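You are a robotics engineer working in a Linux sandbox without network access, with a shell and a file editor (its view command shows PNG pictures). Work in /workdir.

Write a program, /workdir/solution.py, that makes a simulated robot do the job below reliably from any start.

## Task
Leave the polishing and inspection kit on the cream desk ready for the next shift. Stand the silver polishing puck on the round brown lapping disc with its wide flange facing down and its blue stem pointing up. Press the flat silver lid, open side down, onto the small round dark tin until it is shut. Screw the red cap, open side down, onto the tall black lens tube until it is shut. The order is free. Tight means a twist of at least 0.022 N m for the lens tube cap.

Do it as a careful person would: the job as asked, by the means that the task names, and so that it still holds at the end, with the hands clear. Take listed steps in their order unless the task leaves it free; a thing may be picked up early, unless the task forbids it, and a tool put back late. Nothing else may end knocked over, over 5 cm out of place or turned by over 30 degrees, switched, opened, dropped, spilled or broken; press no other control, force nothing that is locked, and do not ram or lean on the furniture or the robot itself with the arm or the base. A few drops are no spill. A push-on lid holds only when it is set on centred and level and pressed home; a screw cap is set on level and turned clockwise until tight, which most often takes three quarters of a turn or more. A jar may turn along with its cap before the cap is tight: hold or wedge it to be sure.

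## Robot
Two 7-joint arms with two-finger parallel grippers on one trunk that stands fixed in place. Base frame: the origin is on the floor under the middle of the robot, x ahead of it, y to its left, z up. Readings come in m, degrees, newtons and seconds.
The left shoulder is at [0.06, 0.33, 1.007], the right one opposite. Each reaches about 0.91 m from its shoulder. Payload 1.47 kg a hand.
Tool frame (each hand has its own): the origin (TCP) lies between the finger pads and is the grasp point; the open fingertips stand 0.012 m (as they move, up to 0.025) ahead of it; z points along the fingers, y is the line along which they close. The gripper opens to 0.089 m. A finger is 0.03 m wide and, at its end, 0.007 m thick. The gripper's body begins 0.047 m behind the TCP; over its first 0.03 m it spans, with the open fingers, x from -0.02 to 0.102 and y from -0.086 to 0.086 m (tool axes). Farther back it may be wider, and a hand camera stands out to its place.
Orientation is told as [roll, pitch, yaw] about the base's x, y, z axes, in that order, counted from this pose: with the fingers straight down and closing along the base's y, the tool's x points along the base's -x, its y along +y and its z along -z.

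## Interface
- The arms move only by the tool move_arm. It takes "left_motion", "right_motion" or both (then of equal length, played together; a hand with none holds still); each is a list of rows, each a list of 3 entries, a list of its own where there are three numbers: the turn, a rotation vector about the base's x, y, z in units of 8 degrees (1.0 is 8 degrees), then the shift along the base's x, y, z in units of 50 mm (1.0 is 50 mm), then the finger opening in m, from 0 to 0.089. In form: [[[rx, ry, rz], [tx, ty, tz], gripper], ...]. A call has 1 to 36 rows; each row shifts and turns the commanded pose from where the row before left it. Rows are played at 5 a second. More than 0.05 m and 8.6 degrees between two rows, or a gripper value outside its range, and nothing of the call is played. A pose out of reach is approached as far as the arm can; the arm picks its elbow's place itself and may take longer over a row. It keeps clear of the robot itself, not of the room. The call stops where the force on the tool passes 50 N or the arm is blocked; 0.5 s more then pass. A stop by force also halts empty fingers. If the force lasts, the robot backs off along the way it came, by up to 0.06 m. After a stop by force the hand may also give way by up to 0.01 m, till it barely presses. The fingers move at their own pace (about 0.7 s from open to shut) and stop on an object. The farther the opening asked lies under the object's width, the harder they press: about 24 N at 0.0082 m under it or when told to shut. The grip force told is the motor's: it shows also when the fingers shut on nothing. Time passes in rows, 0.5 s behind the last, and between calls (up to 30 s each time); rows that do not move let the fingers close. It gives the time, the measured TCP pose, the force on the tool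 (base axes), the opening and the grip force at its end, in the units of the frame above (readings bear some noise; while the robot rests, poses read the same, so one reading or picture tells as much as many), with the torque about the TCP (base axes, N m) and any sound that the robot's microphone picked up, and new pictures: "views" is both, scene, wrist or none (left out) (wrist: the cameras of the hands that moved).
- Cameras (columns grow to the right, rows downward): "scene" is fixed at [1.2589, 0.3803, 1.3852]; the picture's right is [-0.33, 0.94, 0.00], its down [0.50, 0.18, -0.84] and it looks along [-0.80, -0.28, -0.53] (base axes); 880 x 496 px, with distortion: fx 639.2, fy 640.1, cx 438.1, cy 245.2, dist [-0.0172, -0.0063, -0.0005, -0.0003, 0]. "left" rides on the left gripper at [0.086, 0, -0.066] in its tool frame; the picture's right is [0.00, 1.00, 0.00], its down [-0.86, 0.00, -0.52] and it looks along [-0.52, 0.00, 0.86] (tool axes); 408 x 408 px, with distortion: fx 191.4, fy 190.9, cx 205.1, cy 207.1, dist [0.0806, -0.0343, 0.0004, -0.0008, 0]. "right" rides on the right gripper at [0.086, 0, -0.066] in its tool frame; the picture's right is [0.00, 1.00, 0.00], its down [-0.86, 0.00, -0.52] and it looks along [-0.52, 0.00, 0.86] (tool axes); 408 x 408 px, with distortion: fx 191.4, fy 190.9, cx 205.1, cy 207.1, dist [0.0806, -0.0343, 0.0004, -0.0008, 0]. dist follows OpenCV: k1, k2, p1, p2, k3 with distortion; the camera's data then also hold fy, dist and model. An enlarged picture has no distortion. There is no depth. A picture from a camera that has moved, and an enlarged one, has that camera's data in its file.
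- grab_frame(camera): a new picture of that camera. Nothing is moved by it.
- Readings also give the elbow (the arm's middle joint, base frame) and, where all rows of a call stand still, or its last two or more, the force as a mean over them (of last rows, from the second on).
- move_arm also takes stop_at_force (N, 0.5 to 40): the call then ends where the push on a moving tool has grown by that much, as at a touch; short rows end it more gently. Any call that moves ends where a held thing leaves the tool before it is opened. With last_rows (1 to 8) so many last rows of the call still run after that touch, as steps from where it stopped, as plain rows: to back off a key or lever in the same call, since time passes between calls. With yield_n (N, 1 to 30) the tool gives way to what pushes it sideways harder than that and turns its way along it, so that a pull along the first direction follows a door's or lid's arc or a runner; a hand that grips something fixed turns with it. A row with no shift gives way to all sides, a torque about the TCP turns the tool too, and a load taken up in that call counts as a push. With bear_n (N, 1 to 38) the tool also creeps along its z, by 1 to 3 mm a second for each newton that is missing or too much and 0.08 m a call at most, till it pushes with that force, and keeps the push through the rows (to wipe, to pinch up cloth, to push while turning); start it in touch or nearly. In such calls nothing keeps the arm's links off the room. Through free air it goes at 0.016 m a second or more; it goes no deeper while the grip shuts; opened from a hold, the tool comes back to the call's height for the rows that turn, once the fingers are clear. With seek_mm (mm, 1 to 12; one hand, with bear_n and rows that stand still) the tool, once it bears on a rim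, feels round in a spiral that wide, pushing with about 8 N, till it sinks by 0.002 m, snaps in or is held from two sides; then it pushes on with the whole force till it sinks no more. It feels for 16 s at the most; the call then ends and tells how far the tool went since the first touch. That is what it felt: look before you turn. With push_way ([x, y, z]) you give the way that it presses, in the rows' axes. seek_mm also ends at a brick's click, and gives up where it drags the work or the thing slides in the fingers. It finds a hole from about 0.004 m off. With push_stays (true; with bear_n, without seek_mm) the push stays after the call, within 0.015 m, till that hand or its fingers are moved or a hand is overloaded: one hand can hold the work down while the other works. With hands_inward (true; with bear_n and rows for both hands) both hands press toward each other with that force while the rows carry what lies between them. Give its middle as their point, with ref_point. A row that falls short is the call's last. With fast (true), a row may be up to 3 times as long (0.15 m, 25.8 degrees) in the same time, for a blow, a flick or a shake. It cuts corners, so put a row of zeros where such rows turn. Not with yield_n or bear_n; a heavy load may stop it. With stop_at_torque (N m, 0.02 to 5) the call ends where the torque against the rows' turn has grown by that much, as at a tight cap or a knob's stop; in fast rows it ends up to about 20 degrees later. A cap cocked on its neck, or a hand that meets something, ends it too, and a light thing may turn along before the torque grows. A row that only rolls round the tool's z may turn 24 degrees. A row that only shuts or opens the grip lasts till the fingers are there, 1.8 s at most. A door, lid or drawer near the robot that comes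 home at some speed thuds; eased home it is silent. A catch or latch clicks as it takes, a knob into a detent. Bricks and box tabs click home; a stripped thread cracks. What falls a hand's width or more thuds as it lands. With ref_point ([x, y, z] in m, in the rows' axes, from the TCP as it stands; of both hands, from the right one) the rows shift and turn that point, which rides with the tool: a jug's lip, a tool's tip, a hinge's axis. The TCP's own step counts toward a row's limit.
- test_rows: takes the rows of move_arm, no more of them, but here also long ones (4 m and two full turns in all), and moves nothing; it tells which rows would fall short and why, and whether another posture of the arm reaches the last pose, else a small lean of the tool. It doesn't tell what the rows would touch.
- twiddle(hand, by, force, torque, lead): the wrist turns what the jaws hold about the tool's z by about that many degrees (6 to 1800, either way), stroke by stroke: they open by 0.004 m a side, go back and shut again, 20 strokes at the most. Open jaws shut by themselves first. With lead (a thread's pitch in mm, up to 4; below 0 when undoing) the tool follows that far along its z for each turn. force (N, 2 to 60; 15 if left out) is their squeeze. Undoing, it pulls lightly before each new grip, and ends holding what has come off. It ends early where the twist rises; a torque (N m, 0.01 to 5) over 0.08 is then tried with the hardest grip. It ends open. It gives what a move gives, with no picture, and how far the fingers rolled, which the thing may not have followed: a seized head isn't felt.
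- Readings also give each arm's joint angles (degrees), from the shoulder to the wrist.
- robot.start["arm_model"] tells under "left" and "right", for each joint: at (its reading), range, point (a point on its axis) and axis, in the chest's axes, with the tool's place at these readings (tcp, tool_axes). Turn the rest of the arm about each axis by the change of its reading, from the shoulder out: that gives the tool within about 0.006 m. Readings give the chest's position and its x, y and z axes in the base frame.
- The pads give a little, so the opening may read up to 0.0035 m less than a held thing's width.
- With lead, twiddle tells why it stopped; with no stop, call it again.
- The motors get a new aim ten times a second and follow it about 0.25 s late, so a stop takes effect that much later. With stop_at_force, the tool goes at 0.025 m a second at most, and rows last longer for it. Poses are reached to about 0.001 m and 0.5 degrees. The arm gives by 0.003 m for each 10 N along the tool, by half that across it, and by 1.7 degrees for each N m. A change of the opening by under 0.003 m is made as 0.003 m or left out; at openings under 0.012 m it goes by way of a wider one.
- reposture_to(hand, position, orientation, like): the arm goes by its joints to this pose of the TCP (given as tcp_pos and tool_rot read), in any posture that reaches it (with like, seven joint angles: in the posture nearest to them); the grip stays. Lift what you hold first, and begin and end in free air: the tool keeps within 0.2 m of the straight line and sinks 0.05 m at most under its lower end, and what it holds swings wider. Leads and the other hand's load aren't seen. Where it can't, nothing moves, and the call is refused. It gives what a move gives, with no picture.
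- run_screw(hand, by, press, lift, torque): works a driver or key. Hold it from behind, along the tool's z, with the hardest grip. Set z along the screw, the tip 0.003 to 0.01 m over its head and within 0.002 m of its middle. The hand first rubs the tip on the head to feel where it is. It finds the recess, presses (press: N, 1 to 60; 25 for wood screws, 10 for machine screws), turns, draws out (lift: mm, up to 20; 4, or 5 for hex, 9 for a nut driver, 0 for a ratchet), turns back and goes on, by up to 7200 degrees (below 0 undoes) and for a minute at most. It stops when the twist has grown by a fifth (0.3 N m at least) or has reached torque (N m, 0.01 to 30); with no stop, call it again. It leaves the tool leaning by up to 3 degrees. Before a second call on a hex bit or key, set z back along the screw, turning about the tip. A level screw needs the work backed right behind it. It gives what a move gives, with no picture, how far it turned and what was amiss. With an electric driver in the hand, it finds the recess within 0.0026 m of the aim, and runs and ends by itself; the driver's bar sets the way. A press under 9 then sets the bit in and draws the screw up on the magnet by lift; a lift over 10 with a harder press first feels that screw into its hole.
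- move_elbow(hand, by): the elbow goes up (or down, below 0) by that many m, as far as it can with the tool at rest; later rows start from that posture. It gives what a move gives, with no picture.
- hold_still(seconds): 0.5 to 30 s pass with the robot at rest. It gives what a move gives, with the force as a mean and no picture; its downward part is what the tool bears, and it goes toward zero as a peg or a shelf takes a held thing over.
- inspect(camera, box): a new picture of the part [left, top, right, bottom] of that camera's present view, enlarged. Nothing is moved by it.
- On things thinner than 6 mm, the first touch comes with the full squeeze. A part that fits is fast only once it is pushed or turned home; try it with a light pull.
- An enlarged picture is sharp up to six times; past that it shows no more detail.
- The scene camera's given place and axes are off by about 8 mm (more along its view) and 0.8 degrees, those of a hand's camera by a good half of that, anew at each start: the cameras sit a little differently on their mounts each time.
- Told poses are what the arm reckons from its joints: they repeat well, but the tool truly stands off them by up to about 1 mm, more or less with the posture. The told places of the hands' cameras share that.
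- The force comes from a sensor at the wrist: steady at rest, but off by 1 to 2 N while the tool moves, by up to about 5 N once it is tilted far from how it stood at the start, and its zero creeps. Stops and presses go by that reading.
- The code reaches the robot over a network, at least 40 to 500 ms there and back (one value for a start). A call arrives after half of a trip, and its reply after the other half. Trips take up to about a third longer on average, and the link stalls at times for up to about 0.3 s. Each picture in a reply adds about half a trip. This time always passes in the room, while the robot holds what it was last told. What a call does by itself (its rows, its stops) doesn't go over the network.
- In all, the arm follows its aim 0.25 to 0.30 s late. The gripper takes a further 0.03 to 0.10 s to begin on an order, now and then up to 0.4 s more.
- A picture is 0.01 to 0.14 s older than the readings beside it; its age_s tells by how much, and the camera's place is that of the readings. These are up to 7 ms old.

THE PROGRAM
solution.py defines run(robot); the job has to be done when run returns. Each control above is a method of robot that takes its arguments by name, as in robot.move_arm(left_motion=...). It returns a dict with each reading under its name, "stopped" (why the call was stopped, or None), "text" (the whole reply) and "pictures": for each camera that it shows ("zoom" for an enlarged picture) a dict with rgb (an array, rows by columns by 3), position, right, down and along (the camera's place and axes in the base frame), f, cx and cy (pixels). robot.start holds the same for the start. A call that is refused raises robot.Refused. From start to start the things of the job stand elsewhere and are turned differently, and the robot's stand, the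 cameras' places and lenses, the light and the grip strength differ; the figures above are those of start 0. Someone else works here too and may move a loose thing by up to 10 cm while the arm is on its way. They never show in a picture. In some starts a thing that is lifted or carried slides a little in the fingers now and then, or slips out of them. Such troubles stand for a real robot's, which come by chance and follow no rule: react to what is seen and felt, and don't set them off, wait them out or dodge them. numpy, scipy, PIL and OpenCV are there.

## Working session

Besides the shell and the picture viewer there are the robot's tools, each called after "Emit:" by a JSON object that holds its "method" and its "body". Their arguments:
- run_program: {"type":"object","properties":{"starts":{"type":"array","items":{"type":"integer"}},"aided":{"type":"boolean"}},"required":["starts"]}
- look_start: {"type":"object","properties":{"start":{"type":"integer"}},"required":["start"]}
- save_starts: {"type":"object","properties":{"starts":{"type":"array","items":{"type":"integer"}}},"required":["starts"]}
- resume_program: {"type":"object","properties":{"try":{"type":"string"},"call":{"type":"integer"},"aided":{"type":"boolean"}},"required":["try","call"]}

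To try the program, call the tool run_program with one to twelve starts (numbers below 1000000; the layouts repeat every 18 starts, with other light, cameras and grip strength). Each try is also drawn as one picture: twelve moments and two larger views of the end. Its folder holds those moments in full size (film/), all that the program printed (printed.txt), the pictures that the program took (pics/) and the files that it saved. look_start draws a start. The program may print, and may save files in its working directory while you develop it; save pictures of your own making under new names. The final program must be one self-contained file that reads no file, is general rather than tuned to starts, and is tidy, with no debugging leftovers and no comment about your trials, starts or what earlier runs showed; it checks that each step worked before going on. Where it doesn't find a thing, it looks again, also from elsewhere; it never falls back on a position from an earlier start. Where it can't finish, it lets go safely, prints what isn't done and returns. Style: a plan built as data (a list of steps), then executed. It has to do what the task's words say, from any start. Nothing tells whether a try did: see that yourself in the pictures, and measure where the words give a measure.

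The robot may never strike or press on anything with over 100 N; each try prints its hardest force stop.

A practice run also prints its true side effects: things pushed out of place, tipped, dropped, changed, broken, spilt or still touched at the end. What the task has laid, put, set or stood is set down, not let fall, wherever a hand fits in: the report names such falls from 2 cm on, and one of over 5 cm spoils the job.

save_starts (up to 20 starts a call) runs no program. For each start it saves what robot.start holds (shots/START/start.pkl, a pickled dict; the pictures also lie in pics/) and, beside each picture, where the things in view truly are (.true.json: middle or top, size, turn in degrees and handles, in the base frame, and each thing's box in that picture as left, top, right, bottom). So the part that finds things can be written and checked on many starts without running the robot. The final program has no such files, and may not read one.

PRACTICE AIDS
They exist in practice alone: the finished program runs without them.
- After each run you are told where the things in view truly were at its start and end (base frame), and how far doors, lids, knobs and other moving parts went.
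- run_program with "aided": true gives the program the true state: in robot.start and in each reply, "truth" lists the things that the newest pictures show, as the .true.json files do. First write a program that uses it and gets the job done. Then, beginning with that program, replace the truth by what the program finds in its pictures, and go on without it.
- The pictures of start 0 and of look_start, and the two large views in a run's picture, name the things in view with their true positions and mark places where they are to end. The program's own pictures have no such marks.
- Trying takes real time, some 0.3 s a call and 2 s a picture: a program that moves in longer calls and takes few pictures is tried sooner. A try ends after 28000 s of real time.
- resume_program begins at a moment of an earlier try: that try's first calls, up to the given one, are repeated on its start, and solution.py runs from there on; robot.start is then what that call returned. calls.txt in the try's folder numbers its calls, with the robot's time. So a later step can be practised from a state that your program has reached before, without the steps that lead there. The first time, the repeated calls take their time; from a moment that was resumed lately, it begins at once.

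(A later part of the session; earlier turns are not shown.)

```bash
cd /workdir && wc -l src/*.py && cat dev/dev.sh dev/build.sh dev/sm.sh dev/v.sh && cat src/10_head.py src/20_view.py
```

```text
  214 src/10_head.py
  188 src/20_view.py
  110 src/30_fit.py
  183 src/40_hand.py
  131 src/50_room.py
  312 src/60_job.py
 1138 total
cd /workdir; cat src/*.py > dev/sol.py; cat src/*.py dev/wrap.py > solution.py; python -c "import ast;ast.parse(open('/workdir/solution.py').read())"
cd /workdir; cat src/*.py > ${1:-dev/sol.py}
for r in "$@"; do echo "== $r"; grep -v REMOUNT $r/log.txt | grep "PRINT\|HELD\|TRUTH\| MOUNT\|GRIP\|ROUTE [lcp]\|^real\|limit\|left the tool\|heard: th\|sup 0.[0-7]\|try_twist<screw 3" | sed 's/ j3\/7 [-0-9]* / /; s/stopped in row/row/; s/^   //; s/ bearing.* room/ room/; s/PRINT done: \([a-z]*\).*/DONE \1/; s/.*bear<try_twist.*Tz \([-0-9.]*\).*/TWIST \1/; s/ tilt 0$//; s/ [0-9.]*s$//; s/MOUNT.* z/z/; s/PRINT trouble while trying to \([a-z]*\)[^:]*:/TROUBLE \1:/; s/ lean \[-*0.0 -*0.0\]//' | uniq | cut -c1-130 | tr '\n' '|' ; echo; done
sed -n "$2,$3p" runs/$1/log.txt | grep -v "settle\|move<sweep\|repose<\|unfold" | sed 's/ j3\/7 [-0-9]* / /; s/stopped in row/row/; s/([a-z]* hand): the//; s/<<genexpr>//; s/^   //; s/lean \[-*0.0 -*0.0\] //; s/<perform//; s/trouble while//' | cut -c1-${4:-135}
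"""Leaves the polishing and inspection kit ready: puck on the disc, tin shut, lens tube capped.

The hand cameras survey the desk, which gives the places of the six things and a map of what
else stands there. Each step of PLAN then picks a hand and a grip that reach and stay clear,
measures again from close by before every contact, and checks its own result.
Lengths are in metres and angles in degrees, in the robot's base frame unless said otherwise.
"""
import itertools
from dataclasses import dataclass

import cv2
import numpy as np
from scipy import ndimage
from scipy.optimize import least_squares
from scipy.spatial import cKDTree
from scipy.spatial.transform import Rotation


@dataclass(frozen=True)
class Step:
    """Set `thing` on `onto`; once it rests within `tolerance` of its seat, do the Job method `finish`."""
    words: str
    thing: str
    onto: str
    tolerance: float
    finish: str


PLAN = [
    Step("press the lid onto the tin", "lid", "tin", 0.0024, "press"),
    Step("screw the cap onto the lens tube", "cap", "tube", 0.02, "screw"),
    Step("stand the puck on the lapping disc", "puck", "disc", 0.015, "leave"),
]


@dataclass(frozen=True)
class Shape:
    """A round thing: cylinders (radius, foot, top), edges that show (radius, height), the radius
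    of an open mouth, the share of its edges that a picture has to bear out, and whether it is
    known by its red outline alone."""
    solids: tuple
    rings: tuple
    mouth: float = 0.0
    support: float = 0.72
    red: bool = False

    @property
    def radius(self):
        return max(solid[0] for solid in self.solids)

    @property
    def height(self):
        return max(solid[2] for solid in self.solids)


SHAPES = {
    "puck": Shape(((0.02175, 0.001, 0.0071), (0.0207, 0.0071, 0.0079), (0.0073, 0.0079, 0.0432)),
                  ((0.02175, 0.0071), (0.0207, 0.0079), (0.007, 0.0432))),
    "disc": Shape(((0.0605, 0.0, 0.004),), ((0.0607, 0.0), (0.0605, 0.004)), support=0.55),
    "lid": Shape(((0.02095, 0.0011, 0.0044), (0.01985, 0.0044, 0.0052)),
                 ((0.02095, 0.0011), (0.02095, 0.0044), (0.01985, 0.0052))),
    "tin": Shape(((0.01985, 0.001, 0.016),),
                 ((0.01985, 0.001), (0.01985, 0.016), (0.0173, 0.016), (0.0162, 0.0104)), mouth=0.0171),
    "cap": Shape(((0.0175, 0.0012, 0.01115),), ((0.01765, 0.0012), (0.0175, 0.01115)), red=True),
    "tube": Shape(((0.0149, 0.0, 0.1),), ((0.0149, 0.0), (0.01495, 0.1), (0.01235, 0.1))),
}


@dataclass(frozen=True)
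class Grip:
    """How a thing is held: its width, the opening to approach with, the fingertips' height over
    its foot, how high its foot comes to rest over its target, how far short of the target it is
    held to leave that in sight, and the tilts the tool may have."""
    width: float
    opening: float
    tips: float
    seat: float
    short: float
    tilts: tuple

    def offset(self, tilt):
        """The held thing's foot in the tool frame; tilted fingers hold it near their low corner."""
        aside, sin, cos = np.clip(tilt / 1000, -0.008, 0.008), np.sin(np.radians(tilt)), np.cos(np.radians(tilt))
        below = self.tips + (0.016 - abs(aside)) * abs(sin)
        return np.array([-aside - below * sin, 0, tip_ahead(self.width) + below * cos])


GRIPS = {
    "lid": Grip(0.0408, 0.054, 0.0006, 0.001, 0.045, (0, 5, -5, 10, 15)),
    "cap": Grip(0.0348, 0.048, 0.002, 0.002, 0.045, (0, 6, -6, 12, 18, 25)),
    "puck": Grip(0.0155, 0.032, 0.015, 0.0, 0.0, (0, 10, 20, 30, 40, 48, 55, 62)),
}

UP = np.array([0.0, 0.0, 1.0])
TOOL_DOWN = np.diag([-1.0, 1.0, -1.0])
SIDES = {"left": 1, "right": -1}
ROUNDS = 8          # tries for each step
PARK = 25           # bearing from the shoulder, outward, at which an idle hand waits
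HOVER = 0.06        # height over a grip from which a thing is measured
TRANSIT = 0.16      # height of an empty hand's TCP over the desk while it travels
MARGIN = 0.012      # room that a travelling hand keeps
BEAR = 13           # newtons on the cap while it is turned
LEAN = 0.25         # how far a downward push has to lean toward the shoulder to stay in place
TIGHT = 0.035       # twist in newton metres at which the cap counts as shut

# The hand behind the palm, as (low corner, high corner) in the tool frame: housing, its side box,
# the wrist, the camera and its bracket.
HAND_BOXES = np.array([
    ((-0.033, -0.052, -0.15), (0.037, 0.052, -0.08)),
    ((-0.056, -0.018, -0.119), (-0.03, 0.018, -0.083)),
    ((-0.04, -0.053, -0.29), (0.04, 0.04, -0.12)),
    ((0.072, -0.024, -0.1), (0.11, 0.024, -0.064)),
    ((0.03, -0.024, -0.125), (0.09, 0.024, -0.088)),
])

# How well each thing serves as a mark for calibrating a camera.
MARKS = {"cap": 1.2, "tin": 1.2, "disc": 0.2, "lid": 0.0, "puck": 0.0, "tube": -0.5}

# Swing of the heading, tilt, and where the thing's top lies in the tool frame.
CALIBRATION_VIEWS = (
    (0, 25, (0.02, 0.0, 0.22)),
    (-80, 0, (0.0, 0.0, 0.15)),
    (-40, 25, (0.07, -0.05, 0.15)),
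    (0, 0, (0.0, 0.0, 0.08)),
    (40, 0, (0.05, 0.06, 0.15)),
    (80, 0, (0.0, 0.0, 0.15)),
)


class Trouble(Exception):
    """Something did not go as expected; the step has to look again and start over."""


class Missing(Trouble):
    """A thing is not to be seen where it was expected."""

    def __init__(self, name):
        super().__init__(f"the {name} is not where it was expected")
        self.name = name


# ----------------------------------------------------------------------------------- geometry
# A pose is (x, y, z, heading, tilt): the TCP, the direction in which the camera stands out from
# the fingers, and how far the fingers lean from straight down toward that direction.

def ramp(value, low, high):
    return np.clip((value - low) / (high - low), 0, 1)


def turn(vector):
    """The rotation matrix of a rotation vector given in degrees."""
    return Rotation.from_rotvec(vector, degrees=True).as_matrix()


def tool_axes(roll, pitch, yaw):
    return Rotation.from_euler("xyz", [roll, pitch, yaw], degrees=True).as_matrix() @ TOOL_DOWN


def axes_of(pose):
    return tool_axes(0, pose[4], pose[3] + 180)


def heading_way(heading):
    return np.array([np.cos(np.radians(heading)), np.sin(np.radians(heading)), 0.0])


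def pose_for(point, offset, heading, tilt):
    """The pose that brings a point of the tool frame, `offset`, to `point`."""
    return np.r_[point - tool_axes(0, tilt, heading + 180) @ offset, heading, tilt]


def shifted(pose, shift):
    return np.r_[pose[:3] + shift, pose[3:]]


def at_height(pose, z):
    return np.r_[pose[:2], z, pose[3:]]


def between(start, goal, pace):
    """Poses from start (left out) to goal, at most `pace` and 7.5 degrees apart."""
    count = max(np.linalg.norm((goal - start)[:3]) / pace, np.linalg.norm((goal - start)[3:]) / 7.5)
    return list(np.linspace(start, goal, int(count) + 2)[1:])


def surface_points(shape, grown=0.0):
    """Points on the walls of a thing that stands at the origin."""
    ring = np.array([heading_way(angle) for angle in range(0, 360, 15)])
    return np.vstack([(radius + grown) * ring + z * UP for radius, foot, top in shape.solids
                      for z in np.linspace(foot, top, int((top - foot) / 0.01) + 2)])


def slack(name):
    """How far a held thing can slide down before it leaves the fingers."""
    return SHAPES[name].height - GRIPS[name].tips


def tip_ahead(gap):
    """How far the fingertips stand ahead of the TCP; they swing on links of 55 mm."""
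    return np.sqrt(0.055 ** 2 - (gap / 2 - 0.009) ** 2) - 0.03


def finger_boxes(gap):
    """Fingers, their links and the palm as (low corner, high corner) boxes in the tool frame."""
    tip, half = tip_ahead(gap), gap / 2
    knuckle = np.array([half + 0.014, tip - 0.039])
    corner = np.array([np.interp(gap, [0, 0.06, 0.089], v)
                       for v in ([0.053, 0.078, 0.087], [-0.036, -0.052, -0.064])])
    spans = [(half, half + 0.007, tip - 0.04, tip), (half, half + 0.0135, -0.047, tip - 0.0095)]
    for a, b in itertools.pairwise(np.linspace(knuckle, corner, 5)):
        spans.append((half, b[0], min(-0.047, b[1] - 0.022), a[1]))
    boxes = [((-0.016, y0, z0), (0.016, y1, z1)) for y0, y1, z0, z1 in spans]
    boxes += [((-0.016, -y1, z0), (0.016, -y0, z1)) for y0, y1, z0, z1 in spans]
    return np.array(boxes + [((-0.023, -0.052, -0.08), (0.031, 0.052, -0.047))])


# ---------------------------------------------------------------------------------- pictures

class View:
    """An undistorted picture with its camera, and a mask of what the hand does not cover."""

    def __init__(self, picture, hand):
        rgb, f = picture["rgb"], picture["f"]
        self.K = np.array([[f, 0, picture["cx"]], [0, picture.get("fy", f), picture["cy"]], [0, 0, 1.0]])
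        free = np.full(rgb.shape[:2], 255, np.uint8)
        if "dist" in picture:
            rgb, free = (cv2.undistort(a, self.K, np.array(picture["dist"], float)) for a in (rgb, free))
        self.log, self.free = np.log(rgb.astype(np.float32) + 20), free == 255
        u, _, vt = np.linalg.svd([picture["right"], picture["down"], picture["along"]])
        self.R, self.origin = u @ vt, np.array(picture["position"], float)
        if hand.mount is not None:
            self.origin = self.origin + self.R.T @ hand.mount[:3]
            self.R = turn(hand.mount[3:]).T @ self.R
        margin = 0.007 if hand.mount is None else 0.0012
        for low, high in finger_boxes(hand.gap):
            corners = np.array(list(itertools.product(*zip(low - margin, high + margin))))
            self.cover(hand.tcp + corners @ hand.axes.T)

    def cover(self, points):
        """Masks out what a convex body with these corners hides."""
        pixels = self.project(points[(points - self.origin) @ self.R[2] > 0.005])
        self.free = cv2.fillConvexPoly(self.free.astype(np.uint8), cv2.convexHull(pixels.astype(np.int32)), 0) > 0

    def project(self, points):
        q = (np.asarray(points) - self.origin) @ (self.K @ self.R).T
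        return q[..., :2] / np.maximum(q[..., 2:], 1e-4)

    def slopes(self, blur, red):
        """The slopes of colour, or of redness, along columns and rows; a sharp edge reads its step."""
        blur, log = max(blur, 0.8), np.dstack([self.log[..., 0] - self.log[..., 1]] * 3) / 3 if red else self.log
        smooth = cv2.GaussianBlur(log, (0, 0), blur) * np.float32(np.hypot(blur, 1) * 2.5 / 8)
        return cv2.Sobel(smooth, -1, 1, 0), cv2.Sobel(smooth, -1, 0, 1)

    def plane(self, z):
        """The homography from (x, y) on the level plane at height z into the picture."""
        x0, y0, z0 = self.origin
        return self.K @ self.R @ np.array([[1, 0, -x0], [0, 1, -y0], [0, 0, z - z0]])

    def on_plane(self, pixels, z):
        rays = np.c_[pixels, np.ones(len(pixels))] @ np.linalg.inv(self.K @ self.R).T
        return self.origin + rays * ((z - self.origin[2]) / rays[:, 2])[:, None]


def edge_cloud(views):
    """The edges in pictures from one moving camera, as points in space (a sweep of level planes)."""
    features = []
    for view in views:
        log = cv2.GaussianBlur(view.log, (0, 0), 0.8)
        log = log - np.median(log[:len(log) // 2].reshape(-1, 3), 0)
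        grey = log.mean(2)
        feature = np.dstack([grey, 2 * (log[..., 0] - log[..., 2]),
                             cv2.Sobel(grey, -1, 1, 0) / 2, cv2.Sobel(grey, -1, 0, 1) / 2])
        feature[~ndimage.binary_erosion(view.free, iterations=2)] = 9
        features.append(feature)
    eye = np.mean([view.origin[2] for view in views])
    heights = eye - 1 / np.linspace(1 / 0.68, 1 / 0.14, 200)
    patch = np.array(list(itertools.product((-2, 0, 2), repeat=2)))
    clouds = []
    for view, feature in zip(views, features):
        slopes = (feature[..., 2:] * 1000).astype(np.int16)
        edges = cv2.Canny(slopes[..., 0].copy(), slopes[..., 1].copy(), 50, 90, L2gradient=True)
        pixels = np.argwhere((edges > 0) & ndimage.binary_erosion(view.free, iterations=6))[:, ::-1]
        pixels = pixels[(view.on_plane(pixels, heights[0])[:, 0] > 0.38) & (pixels.sum(1) % 2 == 0)]
        patches = pixels[:, None] + patch
        own = feature[patches[..., 1], patches[..., 0]]
        near = np.argsort([np.linalg.norm(v.origin - view.origin) for v in views])[1:5]
        cost = np.zeros((len(heights), len(near), len(pixels)), np.float32)
        for (k, z), (n, j) in itertools.product(enumerate(heights), enumerate(near)):
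            there = cv2.perspectiveTransform(patches.astype(np.float32),
                                             views[j].plane(z) @ np.linalg.inv(view.plane(z)))
            other = cv2.remap(features[j], there, None, cv2.INTER_LINEAR, borderValue=(9, 9, 9, 9))
            cost[k, n] = np.minimum(cv2.absdiff(other, own), 0.5).reshape(len(pixels), -1).mean(1)
        cost = np.sort(cost, 1)[:, :2].mean(1)
        best = cost.argmin(0)
        rival = np.where(abs(np.arange(len(heights))[:, None] - best) > 5, cost, 9).min(0)
        sure = (cost.min(0) < 0.75 * rival) & (best > 0) & (best < len(heights) - 1)
        clouds.append(view.on_plane(pixels[sure], heights[best[sure]]))
    trees = [cKDTree(cloud) for cloud in clouds]
    return np.vstack([cloud[sum(tree.query(cloud)[0] < 0.006 for tree in trees) >= 2] for cloud in clouds])


def commonest_level(cloud):
    """The height at which most edges lie, which is about that of the desk."""
    levels = np.arange(cloud[:, 2].min(), cloud[:, 2].max(), 0.001)
    counts = np.array([np.sum(abs(cloud[:, 2] - z) < 0.005) for z in levels])
    return float(levels[counts.argmax()]) - 0.003


class TopView:
    """Top views of the desk, merged from several pictures, in which the things are searched."""
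    CELL = 0.002
    CORNER = np.array([0.4, -0.76])
    SIZE = (310, 700)

    def __init__(self, views, desk):
        self.views, self.desk, self.levels = views, desk, {}
        self.cream = []
        for view in views:
            top = self._warp(view, 0.0)[::4, ::4].reshape(-1, 3)
            top = top[~np.isnan(top[:, 0])]
            pale = top[(top[:, 0] - top[:, 2] < 0.9) & (top[:, 0] - top[:, 1] < 0.35)]
            pale = pale if len(pale) else view.log.reshape(-1, 3)
            self.cream.append(np.median(pale[pale[:, 1] >= np.percentile(pale[:, 1], 30)], 0))

    def _warp(self, view, height):
        cells = np.array([[0, self.CELL, self.CORNER[0]], [self.CELL, 0, self.CORNER[1]], [0, 0, 1]])
        matrix = view.plane(self.desk + height) @ cells
        log = np.where(view.free[..., None], view.log, np.nan).astype(np.float32)
        top = cv2.warpPerspective(log, matrix, self.SIZE[::-1], borderValue=(np.nan,) * 3,
                                  flags=cv2.INTER_LINEAR | cv2.WARP_INVERSE_MAP)
        rows, columns = np.ogrid[:self.SIZE[0], :self.SIZE[1]]
        top[matrix[2, 0] * columns + matrix[2, 1] * rows + matrix[2, 2] < 0.02] = np.nan
        return top

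    def colours(self, height):
        """Lightness, redness and blueness against the desk's cream, on a plane above the desk."""
        if height not in self.levels:
            tops = np.sort([self._warp(v, height) - c for v, c in zip(self.views, self.cream)], 0)
            count = (~np.isnan(tops)).sum(0, keepdims=True)
            middle = sum(np.take_along_axis(tops, np.maximum(count - k, 0) // 2, 0)[0] for k in (0, 1)) / 2
            red, green, blue = np.nan_to_num(middle).transpose(2, 0, 1)
            self.levels[height] = ((red + green + blue) / 3, red - green, blue - (red + green) / 2)
        return self.levels[height]

    def _sectors(self, image, inner, outer, count=8):
        """The means of an image over the sectors of a ring round each cell."""
        reach = int(outer / self.CELL) + 1
        x, y = np.mgrid[-reach:reach + 1, -reach:reach + 1] * self.CELL
        ring = (np.hypot(x, y) >= inner) & (np.hypot(x, y) <= outer)
        sector = (np.arctan2(y, x) / (2 * np.pi) * count).round() % count
        kernels = [(ring & (sector == k)).astype(np.float32) for k in range(count)]
        return np.array([cv2.filter2D(image.astype(np.float32), -1, k / k.sum()) for k in kernels])

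    def _spot(self, image, inside, outside, spare=1):
        """By how much a round patch outdoes its surroundings in all but `spare` directions."""
        return np.sort(self._sectors(image, *inside) - self._sectors(image, *outside), 0)[spare]

    def score(self, name):
        """About 1 where the thing stands on the desk or on the disc, about 0 elsewhere."""
        def core(image, radius):
            return self._sectors(image, 0, radius, 1)[0]

        light, red, blue = self.colours(0.005)
        stem = self._spot(ramp(self.colours(0.038)[2], 0.2, 0.55), (0.001, 0.005), (0.013, 0.019), 2)
        brown = ramp(red, 0.12, 0.24) * ramp(-red, -0.8, -0.65) * ramp(blue, -0.5, -0.35)
        disc = self._spot(brown, (0.035, 0.056), (0.064, 0.074), 2)
        if name == "cap":
            score = self._spot(ramp(self.colours(0.012)[1], 0.45, 0.75), (0.004, 0.014), (0.022, 0.028))
        elif name == "disc":
            score = disc
        elif name == "tube":
            dark = [ramp(-self.colours(height)[0], 0.7, 1.1) for height in (0.1, 0.05, 0.005)]
            top = self._spot(dark[0], (0.003, 0.012), (0.019, 0.024), 3)
            score = np.minimum.reduce([top, core(dark[1], 0.009), core(dark[2], 0.009)])
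        elif name == "tin":
            light = self.colours(0.012)[0]
            outer = self._spot(light, (0.026, 0.031), (0.016, 0.021), 2)
            inner = self._spot(light, (0.002, 0.009), (0.016, 0.021), 1)
            wall = self._sectors(light, 0.016, 0.021, 1)[0]
            score = ramp(np.minimum(outer, inner), 0, 0.3) * ramp(wall, -1.3, -1.0)
        elif name == "puck":
            score = ramp(stem, 0, 0.7) * ramp(self._spot(blue, (0.01, 0.018), (0.025, 0.031), 2), -0.03, 0.08)
        else:
            score = ramp(self._spot(np.minimum(blue, 0.12), (0.006, 0.016), (0.024, 0.03), 1), 0, 0.1)
            score *= ramp(core(light, 0.016), -1.1, -0.8) * ramp(-ndimage.maximum_filter(stem, 15), -0.4, -0.2)
            score *= ramp(-self._sectors(blue, 0.0, 0.03, 1)[0], -0.25, -0.15)
            score *= ramp(-self._sectors(blue, 0.004, 0.019).max(0), -0.6, -0.45)
        light, red, blue = self.colours(0.005)
        cream = ramp(light, -0.7, -0.4) * ramp(-abs(red), -0.2, -0.1) * ramp(-abs(blue), -0.3, -0.15)
        ground = np.maximum(cream, core(disc > 0.5, 0.06) > 0.001)
        around = self._sectors(ground, SHAPES[name].radius + 0.006, SHAPES[name].radius + 0.02, 1)[0]
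        return cv2.GaussianBlur(score * ramp(around, 0.3, 0.7), (0, 0), 1.0)

    def find(self, name, doubts):
        """The score and the foot of a thing's likeliest place; doubted places count for less."""
        cells = self.CORNER + np.indices(self.SIZE).transpose(1, 2, 0) * self.CELL
        score = self.score(name) * ramp(-cells[..., 0], -1.0, -0.85)
        for place in doubts:
            score[np.linalg.norm(cells - place[:2], axis=2) < 0.02] *= 0.7
        best = np.unravel_index(score.argmax(), score.shape)
        patches, _ = ndimage.label(score >= 0.85 * score[best])
        return float(score[best]), np.append(cells[patches == patches[best]].mean(0), self.desk)
```

```bash
cd /workdir && cat src/30_fit.py
```

```text
# ------------------------------------------------------------------------- measuring a thing

@dataclass
class Sighting:
    """A thing in a view: its axis' ends, its lean toward x and y, and how well it fits."""
    view: View
    foot: np.ndarray
    top: np.ndarray
    lean: np.ndarray
    support: float


def place_on(points, state):
    """Points of a thing's own frame in the base frame; its state is its foot and its lean."""
    return state[:3] + points @ turn([-state[4], state[3], 0]).T


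def visible_edges(shape, state, eye):
    """Points on the edges of a shape that show from the eye, and the edges' directions there."""
    eye = (eye - state[:3]) @ turn([-state[4], state[3], 0])
    points, tangents = [], []
    for radius, height in shape.rings:
        angles = np.linspace(0, 2 * np.pi, int(np.clip(radius / 0.0002, 40, 120)), endpoint=False)
        points.append(np.c_[radius * np.cos(angles), radius * np.sin(angles), 0 * angles + height])
        tangents.append(np.c_[-np.sin(angles), np.cos(angles), 0 * angles])
    aside = np.linalg.norm(eye[:2])
    for (radius, foot, top), side in itertools.product(shape.solids, (1, -1)):
        if aside > 1.2 * radius:
            angle = np.arctan2(eye[1], eye[0]) + side * np.arccos(radius / aside)
            step = 0.0015 * np.linalg.norm(eye - top * UP) / aside
            heights = np.arange(foot + step, top - step, step)
            points.append([radius * np.cos(angle), radius * np.sin(angle), 0] + heights[:, None] * UP)
            tangents.append(np.tile(UP, (len(heights), 1)))
    points, tangents = np.vstack(points), np.vstack(tangents)
    rays, shown = eye - points, np.ones(len(points), bool)
    for radius, foot, top in shape.solids:
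        enter, leave = (np.maximum((z - points[:, 2]) / rays[:, 2], 0) for z in (foot, top))
        nearest = np.clip(-(points * rays)[:, :2].sum(1) / (rays[:, :2] ** 2).sum(1), enter, leave)
        passes = np.linalg.norm((points + nearest[:, None] * rays)[:, :2], axis=1)
        leaves = np.linalg.norm((points + leave[:, None] * rays)[:, :2], axis=1)
        shown &= (leave <= 0) | (passes > radius - 1e-6) | ((leaves < shape.mouth) & (enter <= 0))
    if shape.red:
        shown &= (points[:, 2] < shape.height) | (points[:, :2] @ eye[:2] < shape.radius ** 2)
    return points[shown], tangents[shown]


def fit_shape(view, shape, guess, freedoms):
    """Lays a shape's edges over a picture. Each freedom is the most by which the thing's state may
    differ from the guess in one way; the first two are plain shifts."""
    per_mm = view.K[0, 0] / ((guess[:3] + shape.height * UP - view.origin) @ view.R[2]) / 1000
    free = view.free.astype(np.float32)

    def outline(shares):
        state = guess + shares @ freedoms
        points, tangents = visible_edges(shape, state, view.origin)
        pixels = view.project(place_on(points, state))
        along = view.project(place_on(points + 1e-4 * tangents, state)) - pixels
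        return points, pixels, along[:, ::-1] * [1, -1] / np.linalg.norm(along, axis=1, keepdims=True)

    def contrast(slopes, spots, normals):
        """The step in colour across the edges at these spots, and whether the spots are in sight."""
        spots = spots.astype(np.float32)
        dx, dy, seen = (cv2.remap(image, spots, None, cv2.INTER_LINEAR) for image in (*slopes, free))
        step = np.linalg.norm(dx * normals[:, None, :1] + dy * normals[:, None, 1:], axis=2)
        return step * (seen == 1), seen == 1

    def search(middle, spans, blur):
        """The best of a grid of shares of the freedoms, spaced to suit the blur."""
        slopes, trials = view.slopes(blur * per_mm, shape.red), []
        steps = blur / sweeps
        grids = [np.unique(np.clip(m + step * np.arange(-(span // step), span // step + 1), -1, 1))
                 for m, span, step in zip(middle, spans, steps)]
        shifts = np.array(list(itertools.product(*grids[:2])))
        for rest in itertools.product(*grids[2:]):
            shares = np.r_[middle[:2], rest]
            points, _, normals = outline(shares)
            spots = place_on(points, guess + shares @ freedoms)[:, None] + (shifts - middle[:2]) @ freedoms[:2, :3]
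            step, seen = contrast(slopes, view.project(spots), normals)
            merit = np.where(seen, step / (step + 0.25), 0.3).mean(0)
            trials.append((merit.max(), *shifts[merit.argmax()], *rest))
        return np.array(max(trials)[1:])

    shares = np.zeros(len(freedoms))
    points, pixels, normals = outline(shares)
    moves = [((view.project(place_on(points, guess + way / 10)) - pixels) * normals).sum(1) for way in freedoms]
    sweeps = 10 * np.percentile(np.abs(moves), 90, axis=1) / per_mm
    shares = search(shares, np.ones(len(shares)), 1.0)
    shares = search(shares, 1.7 / sweeps, 0.4)
    slopes = view.slopes(0.17 * per_mm, shape.red)
    for span in (1.0, 0.8, 0.6, 0.6):
        points, pixels, normals = outline(shares)
        offsets = np.linspace(-1, 1, 31) * max(span * per_mm, 1.5)
        step, seen = contrast(slopes, pixels[:, None] + offsets[:, None] * normals[:, None], normals)
        peaks = (step > np.roll(step, 1, 1)) & (step >= np.roll(step, -1, 1)) & seen.all(1, keepdims=True)
        merit = np.where(peaks, np.sqrt(step), 0) * np.hanning(len(offsets)) ** 0.5
        best = merit.argmax(1)
        strength = np.where(merit.max(1) > 0, step[np.arange(len(step)), best], 0)
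        found, weights = pixels + offsets[best, None] * normals, np.minimum(strength / 0.2, 1)

        def misfit(trial):
            miss = ((view.project(place_on(points, guess + trial @ freedoms)) - found) * normals).sum(1) / per_mm
            return weights * np.arctan(miss / 0.4)

        shares = least_squares(lambda trial: np.r_[misfit(trial), trial], shares, bounds=(-1, 1)).x
    shown, state = seen.all(1), guess + shares @ freedoms
    borne_out = (strength > 0.08) & (abs(misfit(shares)) < 0.8 * weights)
    support = float(borne_out.sum() / max(shown.sum(), 0.35 * len(shown)))
    return Sighting(view, state[:3], place_on(shape.height * UP, state), state[3:], support)
```

```bash
cd /workdir && cat src/40_hand.py
```

```text
# ------------------------------------------------------------------------------------- a hand

@dataclass
class Load:
    """What a hand holds: its name, its foot in the tool frame, and the pose in which it was taken."""
    name: str
    offset: np.ndarray
    source: np.ndarray


class Hand:
    """One arm with its readings, its motions and its camera."""

    def __init__(self, robot, name):
        self.robot, self.name, self.side = robot, name, SIDES[name]
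        self.shoulder = np.array([0.06, 0.33 * self.side, 1.007])
        self.mount = self.load = None
        self.sightings, self.heard_snap = [], False
        self._read(robot.start)
        self.opening = min(self.gap, 0.089)
        self.lens = View(robot.start["pictures"][name], self)
        self.lens.origin, self.lens.R = (self.lens.origin - self.tcp) @ self.axes, self.lens.R @ self.axes

    def _read(self, reply):
        roll, pitch, yaw = reply[f"{self.name}_tool_rot"]
        self.tcp, self.axes = np.array(reply[f"{self.name}_tcp_pos"]), tool_axes(roll, pitch, yaw)
        bearing = self.bearing(self.tcp)
        self.pose = np.r_[self.tcp, bearing + (yaw - bearing) % 360 - 180, pitch]
        self.gap = reply[f"{self.name}_finger_gap"]
        self.force = np.array(reply[f"{self.name}_ft_force"])
        self.torque = np.array(reply[f"{self.name}_wrist_torque"])
        return reply

    def bearing(self, point):
        return np.degrees(np.arctan2(point[1] - self.shoulder[1], point[0] - self.shoulder[0]))

    def reaches(self, pose):
        """Whether the wrist is near enough to the shoulder and its last joint is within range."""
        x, y, z = (pose[:3] - self.shoulder) @ axes_of(pose)
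        return np.hypot(np.hypot(x, y) - 0.076, z - 0.247) < 0.64 and abs(np.arctan2(y, x)) < 2.75

    def drawn_in(self, pose):
        """The pose, moved toward the shoulder by as much as it takes to reach it."""
        inward = -heading_way(self.bearing(pose))
        options = [shifted(pose, back * inward) for back in np.arange(0, 0.1, 0.005)]
        return next(filter(self.reaches, options), pose)

    def ready_pose(self, bearing):
        return np.r_[self.shoulder + 0.38 * heading_way(bearing) + 0.07 * UP, bearing, 0]

    def repose(self, pose):
        """Goes to a pose near the trunk by the joints, which also puts the elbow back on top."""
        like = [-self.side * self.bearing(pose), -20, 0, 115, 0, 85, 0]
        self._read(self.robot.reposture_to(hand=self.name, position=pose[:3].tolist(),
                                           orientation=[0, pose[4], pose[3] % 360 - 180], like=like))

    def play(self, poses, **options):
        """Moves through these poses, one a row. Returns the reply of the last call."""
        places = [self.tcp] + [pose[:3] for pose in poses]
        frames = [self.axes] + [axes_of(pose) for pose in poses]
        rows = [[(Rotation.from_matrix(b @ a.T).as_rotvec(degrees=True) / 8).tolist(),
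                 ((q - p) / 0.05).tolist(), self.opening]
                for p, q, a, b in zip(places, places[1:], frames, frames[1:])]
        for first in range(0, len(rows), 36):
            reply = self._read(self.robot.move_arm(**{f"{self.name}_motion": rows[first:first + 36]}, **options))
            self.heard_snap |= "snap" in reply["text"]
            if reply["stopped"]:
                break
        if self.load and self.gap < GRIPS[self.load.name].width - 0.006:
            name, self.load = self.load.name, None
            raise Trouble(f"the {name} slipped out of the fingers")
        return reply

    def move(self, *goals, guarded=False):
        """Moves in straight lines through free air; guarded, it goes slowly and stops at a touch."""
        pace = 0.005 if guarded else 0.02 if self.load else 0.035
        legs = itertools.pairwise([self.pose, *goals])
        reply = self.play([pose for start, goal in legs for pose in between(start, goal, pace)],
                          **({"stop_at_force": 5} if guarded else {}))
        if reply["stopped"]:
            raise Trouble(f"the {self.name} arm was stopped on its way")

    def settle(self, goal):
        """Takes out what is left of an error after a move or a push."""
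        for _ in range(4):
            if np.linalg.norm(goal[:3] - self.tcp) < 0.0008 and abs(goal - self.pose)[3:].max() < 0.7:
                break
            self.move(goal)

    def touch_down(self, pose, early):
        """Sinks toward a pose, slowly from `early` above it on. Returns whether it felt a touch."""
        if self.tcp[2] > pose[2] + early + 0.002:
            self.move(shifted(pose, early * UP), guarded=True)
        self.settle(shifted(pose, early * UP))
        rows = between(self.pose, at_height(self.pose, pose[2] - 0.007), 0.0007)
        return bool(self.play(rows, stop_at_force=3)["stopped"])

    def push_way(self):
        """Down, and a little toward the shoulder, because the arm gives outward under a push."""
        return -UP - LEAN * heading_way(self.bearing(self.tcp))

    def bear(self, poses, force, **options):
        """Moves through these poses while pressing down."""
        return self.play(poses, bear_n=force, push_way=self.push_way().tolist(), **options)

    def ease_off(self):
        """Takes back what is left of a push."""
        self.move(shifted(self.pose, -0.0005 * max(self.force[2], 1) * self.push_way()))

    def round_about(self, offset, heading):
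        """The poses that turn the hand to this heading about the upright through a point of the tool."""
        headings = np.linspace(self.pose[3], heading, int(abs(heading - self.pose[3]) / 7.5) + 2)
        return [pose_for(self.tcp + self.axes @ offset, offset, each, self.pose[4]) for each in headings[1:]]

    def try_twist(self, angle, force):
        """Turns the held thing clockwise under a push. Returns the twist that it resists with."""
        def twist():
            return (self.torque + np.cross(self.tcp - self.load_foot(), self.force))[2]

        self.bear([self.pose] * 8, force)
        before = twist()
        self.bear(self.round_about(self.load.offset, self.pose[3] - angle), force)
        return twist() - before

    def grip(self, opening):
        self.opening = opening
        still = [[[0, 0, 0], [0, 0, 0], opening]] * 2
        self._read(self.robot.move_arm(**{f"{self.name}_motion": still}))

    def load_foot(self):
        return self.tcp + self.axes @ self.load.offset

    def view(self, reply, camera):
        """A picture as a view in which the held thing is masked."""
        view = View(reply["pictures"][camera], self)
        if self.load:
            view.cover(self.load_foot() + surface_points(SHAPES[self.load.name], 0.003))
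        return view

    def look(self):
        return self.view(self.robot.grab_frame(camera=self.name), self.name)

    def close_up(self, name, foot, reach):
        """An enlarged view of the place where a thing is expected."""
        hull = foot + surface_points(SHAPES[name], reach)
        pixels = self.lens.project((hull - self.tcp) @ self.axes)
        size = len(self.lens.free)
        half = int(np.clip(np.ptp(pixels, axis=0).max() / 2 + 5, 34, size / 2))
        left, top = np.clip((pixels.min(0) + pixels.max(0)) / 2 - half, 0, size - 2 * half).astype(int).tolist()
        reply = self.robot.inspect(camera=self.name, box=[left, top, left + 2 * half, top + 2 * half])
        return self.view(reply, "zoom")

    def measure(self, name, foot, reach=0.012, depth=0.002, leeway=0.0):
        """Measures an upright thing that stands within `reach` of this foot and `depth` of its level."""
        view = self.close_up(name, foot, reach)
        ray = view.origin - foot
        freedoms = np.array([[reach, 0, 0, 0, 0], [0, reach, 0, 0, 0], [*depth * ray / ray[2], 0, 0]])
        sighting = fit_shape(view, SHAPES[name], np.r_[foot, 0, 0], freedoms)
        if sighting.support < SHAPES[name].support - leeway:
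            raise Missing(name)
        return sighting

    def fit_mount(self, desk=None):
        """Finds how the camera sits on the hand from its sightings of one thing on the desk.
        Returns the height of the desk, which is found along with it unless it is given."""
        def misfit(unknown):
            shift, twist, foot = unknown[:3], unknown[3:6], np.r_[unknown[6:8], desk or unknown[8]]
            misses = [shift / 0.005, twist / 0.6]
            for sighting in self.sightings:
                view, top = sighting.view, foot + sighting.top - sighting.foot
                seen = view.R @ (sighting.top - view.origin)
                miss = turn(twist).T @ (view.R @ (top - view.origin) - shift) - seen
                misses.append((miss - 0.7 * seen * (miss @ seen) / (seen @ seen)) / 0.0002)
            return np.concatenate(misses)

        first = np.r_[np.zeros(6), np.mean([sighting.foot for sighting in self.sightings], 0)]
        result = least_squares(misfit, first, loss="soft_l1", x_scale="jac")
        if desk is None and np.percentile(abs(result.fun[6:]), 85) > 3:
            raise Trouble(f"the views of the {self.name} camera do not agree")
        self.mount = result.x[:6]
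        return desk or result.x[8]
```

```bash
cd /workdir && cat src/50_room.py
```

```text
# ------------------------------------------------------------------ the desk and what is on it

class Desk:
    """The height of the desk, the places of the job's things, and all else that is in the way."""

    def __init__(self):
        self.height = None
        self.places, self.doubts = {}, {name: [] for name in SHAPES}
        self.clutter = np.empty((0, 3))

    def top_of(self, name):
        return self.places[name] + SHAPES[name].height * UP

    def seat(self, step):
        return self.top_of(step.onto) + GRIPS[step.thing].seat * UP

    def raised(self, name):
        """Whether a thing is taken to rest on another one."""
        return name in self.places and self.places[name][2] > self.height + 0.0025

    def level(self, height):
        """Corrects the height of the desk and of the things on it."""
        self.places = {name: place + (height - self.height) * UP for name, place in self.places.items()}
        self.height = height

    def front(self):
        """How near to the robot the desk reaches at the least."""
        return min((place[0] for place in self.places.values()), default=0)

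    def search(self, tops, name):
        """Notes where top views show a thing, or forgets its place."""
        score, place = max((top.find(name, self.doubts[name]) for top in tops), key=lambda found: found[0])
        self.places.pop(name, None)
        if "disc" in self.places and np.linalg.norm(place - self.places["disc"]) < SHAPES["disc"].radius:
            place[2] += SHAPES["disc"].height
        if score > 0.25:
            self.places[name] = place

    def digest(self, sweeps, wanted):
        """Reads the places of the wanted things and the clutter from each hand's survey views."""
        cloud = np.vstack([edge_cloud(views) for views in sweeps])
        self.height = self.height or commonest_level(cloud)
        tops = [TopView(views, self.height) for views in sweeps]
        for name in sorted(wanted, key=lambda name: name != "disc"):
            self.search(tops, name)
        for name, place in self.places.items():
            beside = np.linalg.norm((cloud - place)[:, :2], axis=1) - SHAPES[name].radius
            cloud = cloud[(beside > 0.012) | (cloud[:, 2] > place[2] + SHAPES[name].height + 0.03)]
        cloud = cloud[cloud[:, 2] > self.height + 0.012]
        cloud = cloud[cKDTree(cloud).query(cloud, k=6)[0][:, -1] < 0.01]
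        cloud = cloud[(cloud[:, 2] < self.height + 0.1) | (cKDTree(cloud).query(cloud, k=20)[0][:, -1] < 0.04)]
        cloud = cloud[np.argsort(-cloud[:, 2])]
        peaks = cloud[np.unique((cloud[:, :2] / 0.005).round(), axis=0, return_index=True)[1]]
        columns = (peaks - np.arange(0, 0.5, 0.012)[:, None, None] * UP).reshape(-1, 3)
        self.clutter = columns[columns[:, 2] > self.height]

    def obstacles(self, *without):
        things = [foot + surface_points(SHAPES[name]) for name, foot in self.places.items() if name not in without]
        return np.vstack([self.clutter, *things])


def clearance(obstacles, hand, pose, gap, load=None):
    """The least distance, up to 0.04, between the obstacles and a hand with its forearm and load."""
    axes = axes_of(pose)
    local = (obstacles - pose[:3]) @ axes
    boxes = np.concatenate([finger_boxes(gap), HAND_BOXES])
    near = local[np.all((local > boxes.min((0, 1)) - 0.04) & (local < boxes.max((0, 1)) + 0.04), axis=1)]
    outside = np.maximum(np.maximum(boxes[:, None, 0] - near, near - boxes[:, None, 1]), 0)
    distances = [np.sqrt((outside ** 2).sum(2).min(initial=1))]
    wrist = pose[:3] - 0.247 * axes[:, 2]
    high = obstacles[obstacles[:, 2] > wrist[2] - 0.1]
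    distances.append(line_distance(high, wrist, wrist - 0.25 * heading_way(hand.bearing(wrist))) - 0.055)
    if load:
        shape, around = SHAPES[load.name], obstacles - pose[:3] - axes @ load.offset
        beside, below = np.hypot(around[:, 0], around[:, 1]) - shape.radius, -around[:, 2] - slack(load.name)
        distances.append(np.hypot(np.maximum(beside, 0), np.maximum(below, 0)).min(initial=1))
    return min(0.04, *distances)


def line_distance(points, start, end):
    way = end - start
    shares = np.clip((points - start) @ way / (way @ way), 0, 1)
    return np.linalg.norm(points - start - shares[:, None] * way, axis=1).min(initial=1)


def best_stance(obstacles, hand, foot, offset, tilt, gap):
    """The roomiest pose with this tilt that brings the tool's point `offset` to `foot`, and its merit."""
    best = (-np.inf, None)
    for swing in np.arange(-150, 151, 10):
        pose = pose_for(foot, offset, hand.bearing(foot) + swing, tilt)
        if hand.reaches(pose) and hand.reaches(shifted(pose, 0.03 * UP)):
            eye = pose[:3] + axes_of(pose) @ hand.lens.origin + HOVER * UP
            room = clearance(obstacles, hand, pose, gap)
            sight = min(line_distance(obstacles, foot, eye), 0.02)
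            merit = np.log(np.clip(room, 0, 0.025) + 0.001) + 25 * sight - abs(swing) / 500 - abs(tilt) / 25
            if room > 0.002 and merit > best[0]:
                best = (merit, pose)
    return best


def ways_across(hand, first, last, front):
    """Ways between two poses with their costs. What is carried should stay over the desk."""
    yield 0, [first, last]
    yield 1 if hand.load else 0.01, [first, *(np.r_[min(pose[0], 0.47), pose[1:]] for pose in (first, last)), last]
    for aside, angle, turned in itertools.product((0.04, 0.08, 0.13), range(0, 360, 45), (0.5, 0, 1)):
        via = np.r_[(first + last)[:3] / 2 + aside * heading_way(angle), (first + turned * (last - first))[3:]]
        if hand.load and via[0] > front and hand.reaches(via):
            yield aside, [first, via, last]


def route(obstacles, hand, goal, lowest, front):
    """Waypoints to the goal: up or down, across by the cheapest clear way, and down."""
    def clear(poses, margin):
        return all(clearance(obstacles, hand, pose, max(hand.gap, hand.opening), hand.load) > margin for pose in poses)

    def along(waypoints):
        legs = [leg for leg in itertools.pairwise(waypoints) if not np.allclose(*np.delete(leg, 2, axis=1))]
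        return (pose for start, end in legs for pose in between(start, end, 0.012))

    for margin in (MARGIN, 0.004):
        options = []
        for rise in (0, 0.02, 0.05, 0.09, 0.13):
            ends = [hand.drawn_in(at_height(pose, lowest + rise)) for pose in (hand.pose, goal)]
            if clear(ends, margin):
                options += [(4 * rise + cost, way) for cost, way in ways_across(hand, *ends, front)]
        for _, way in sorted(options, key=lambda option: option[0]):
            if clear(along([hand.pose, *way, goal]), margin):
                return [*way, goal]
    raise Trouble("no clear way was found")
```

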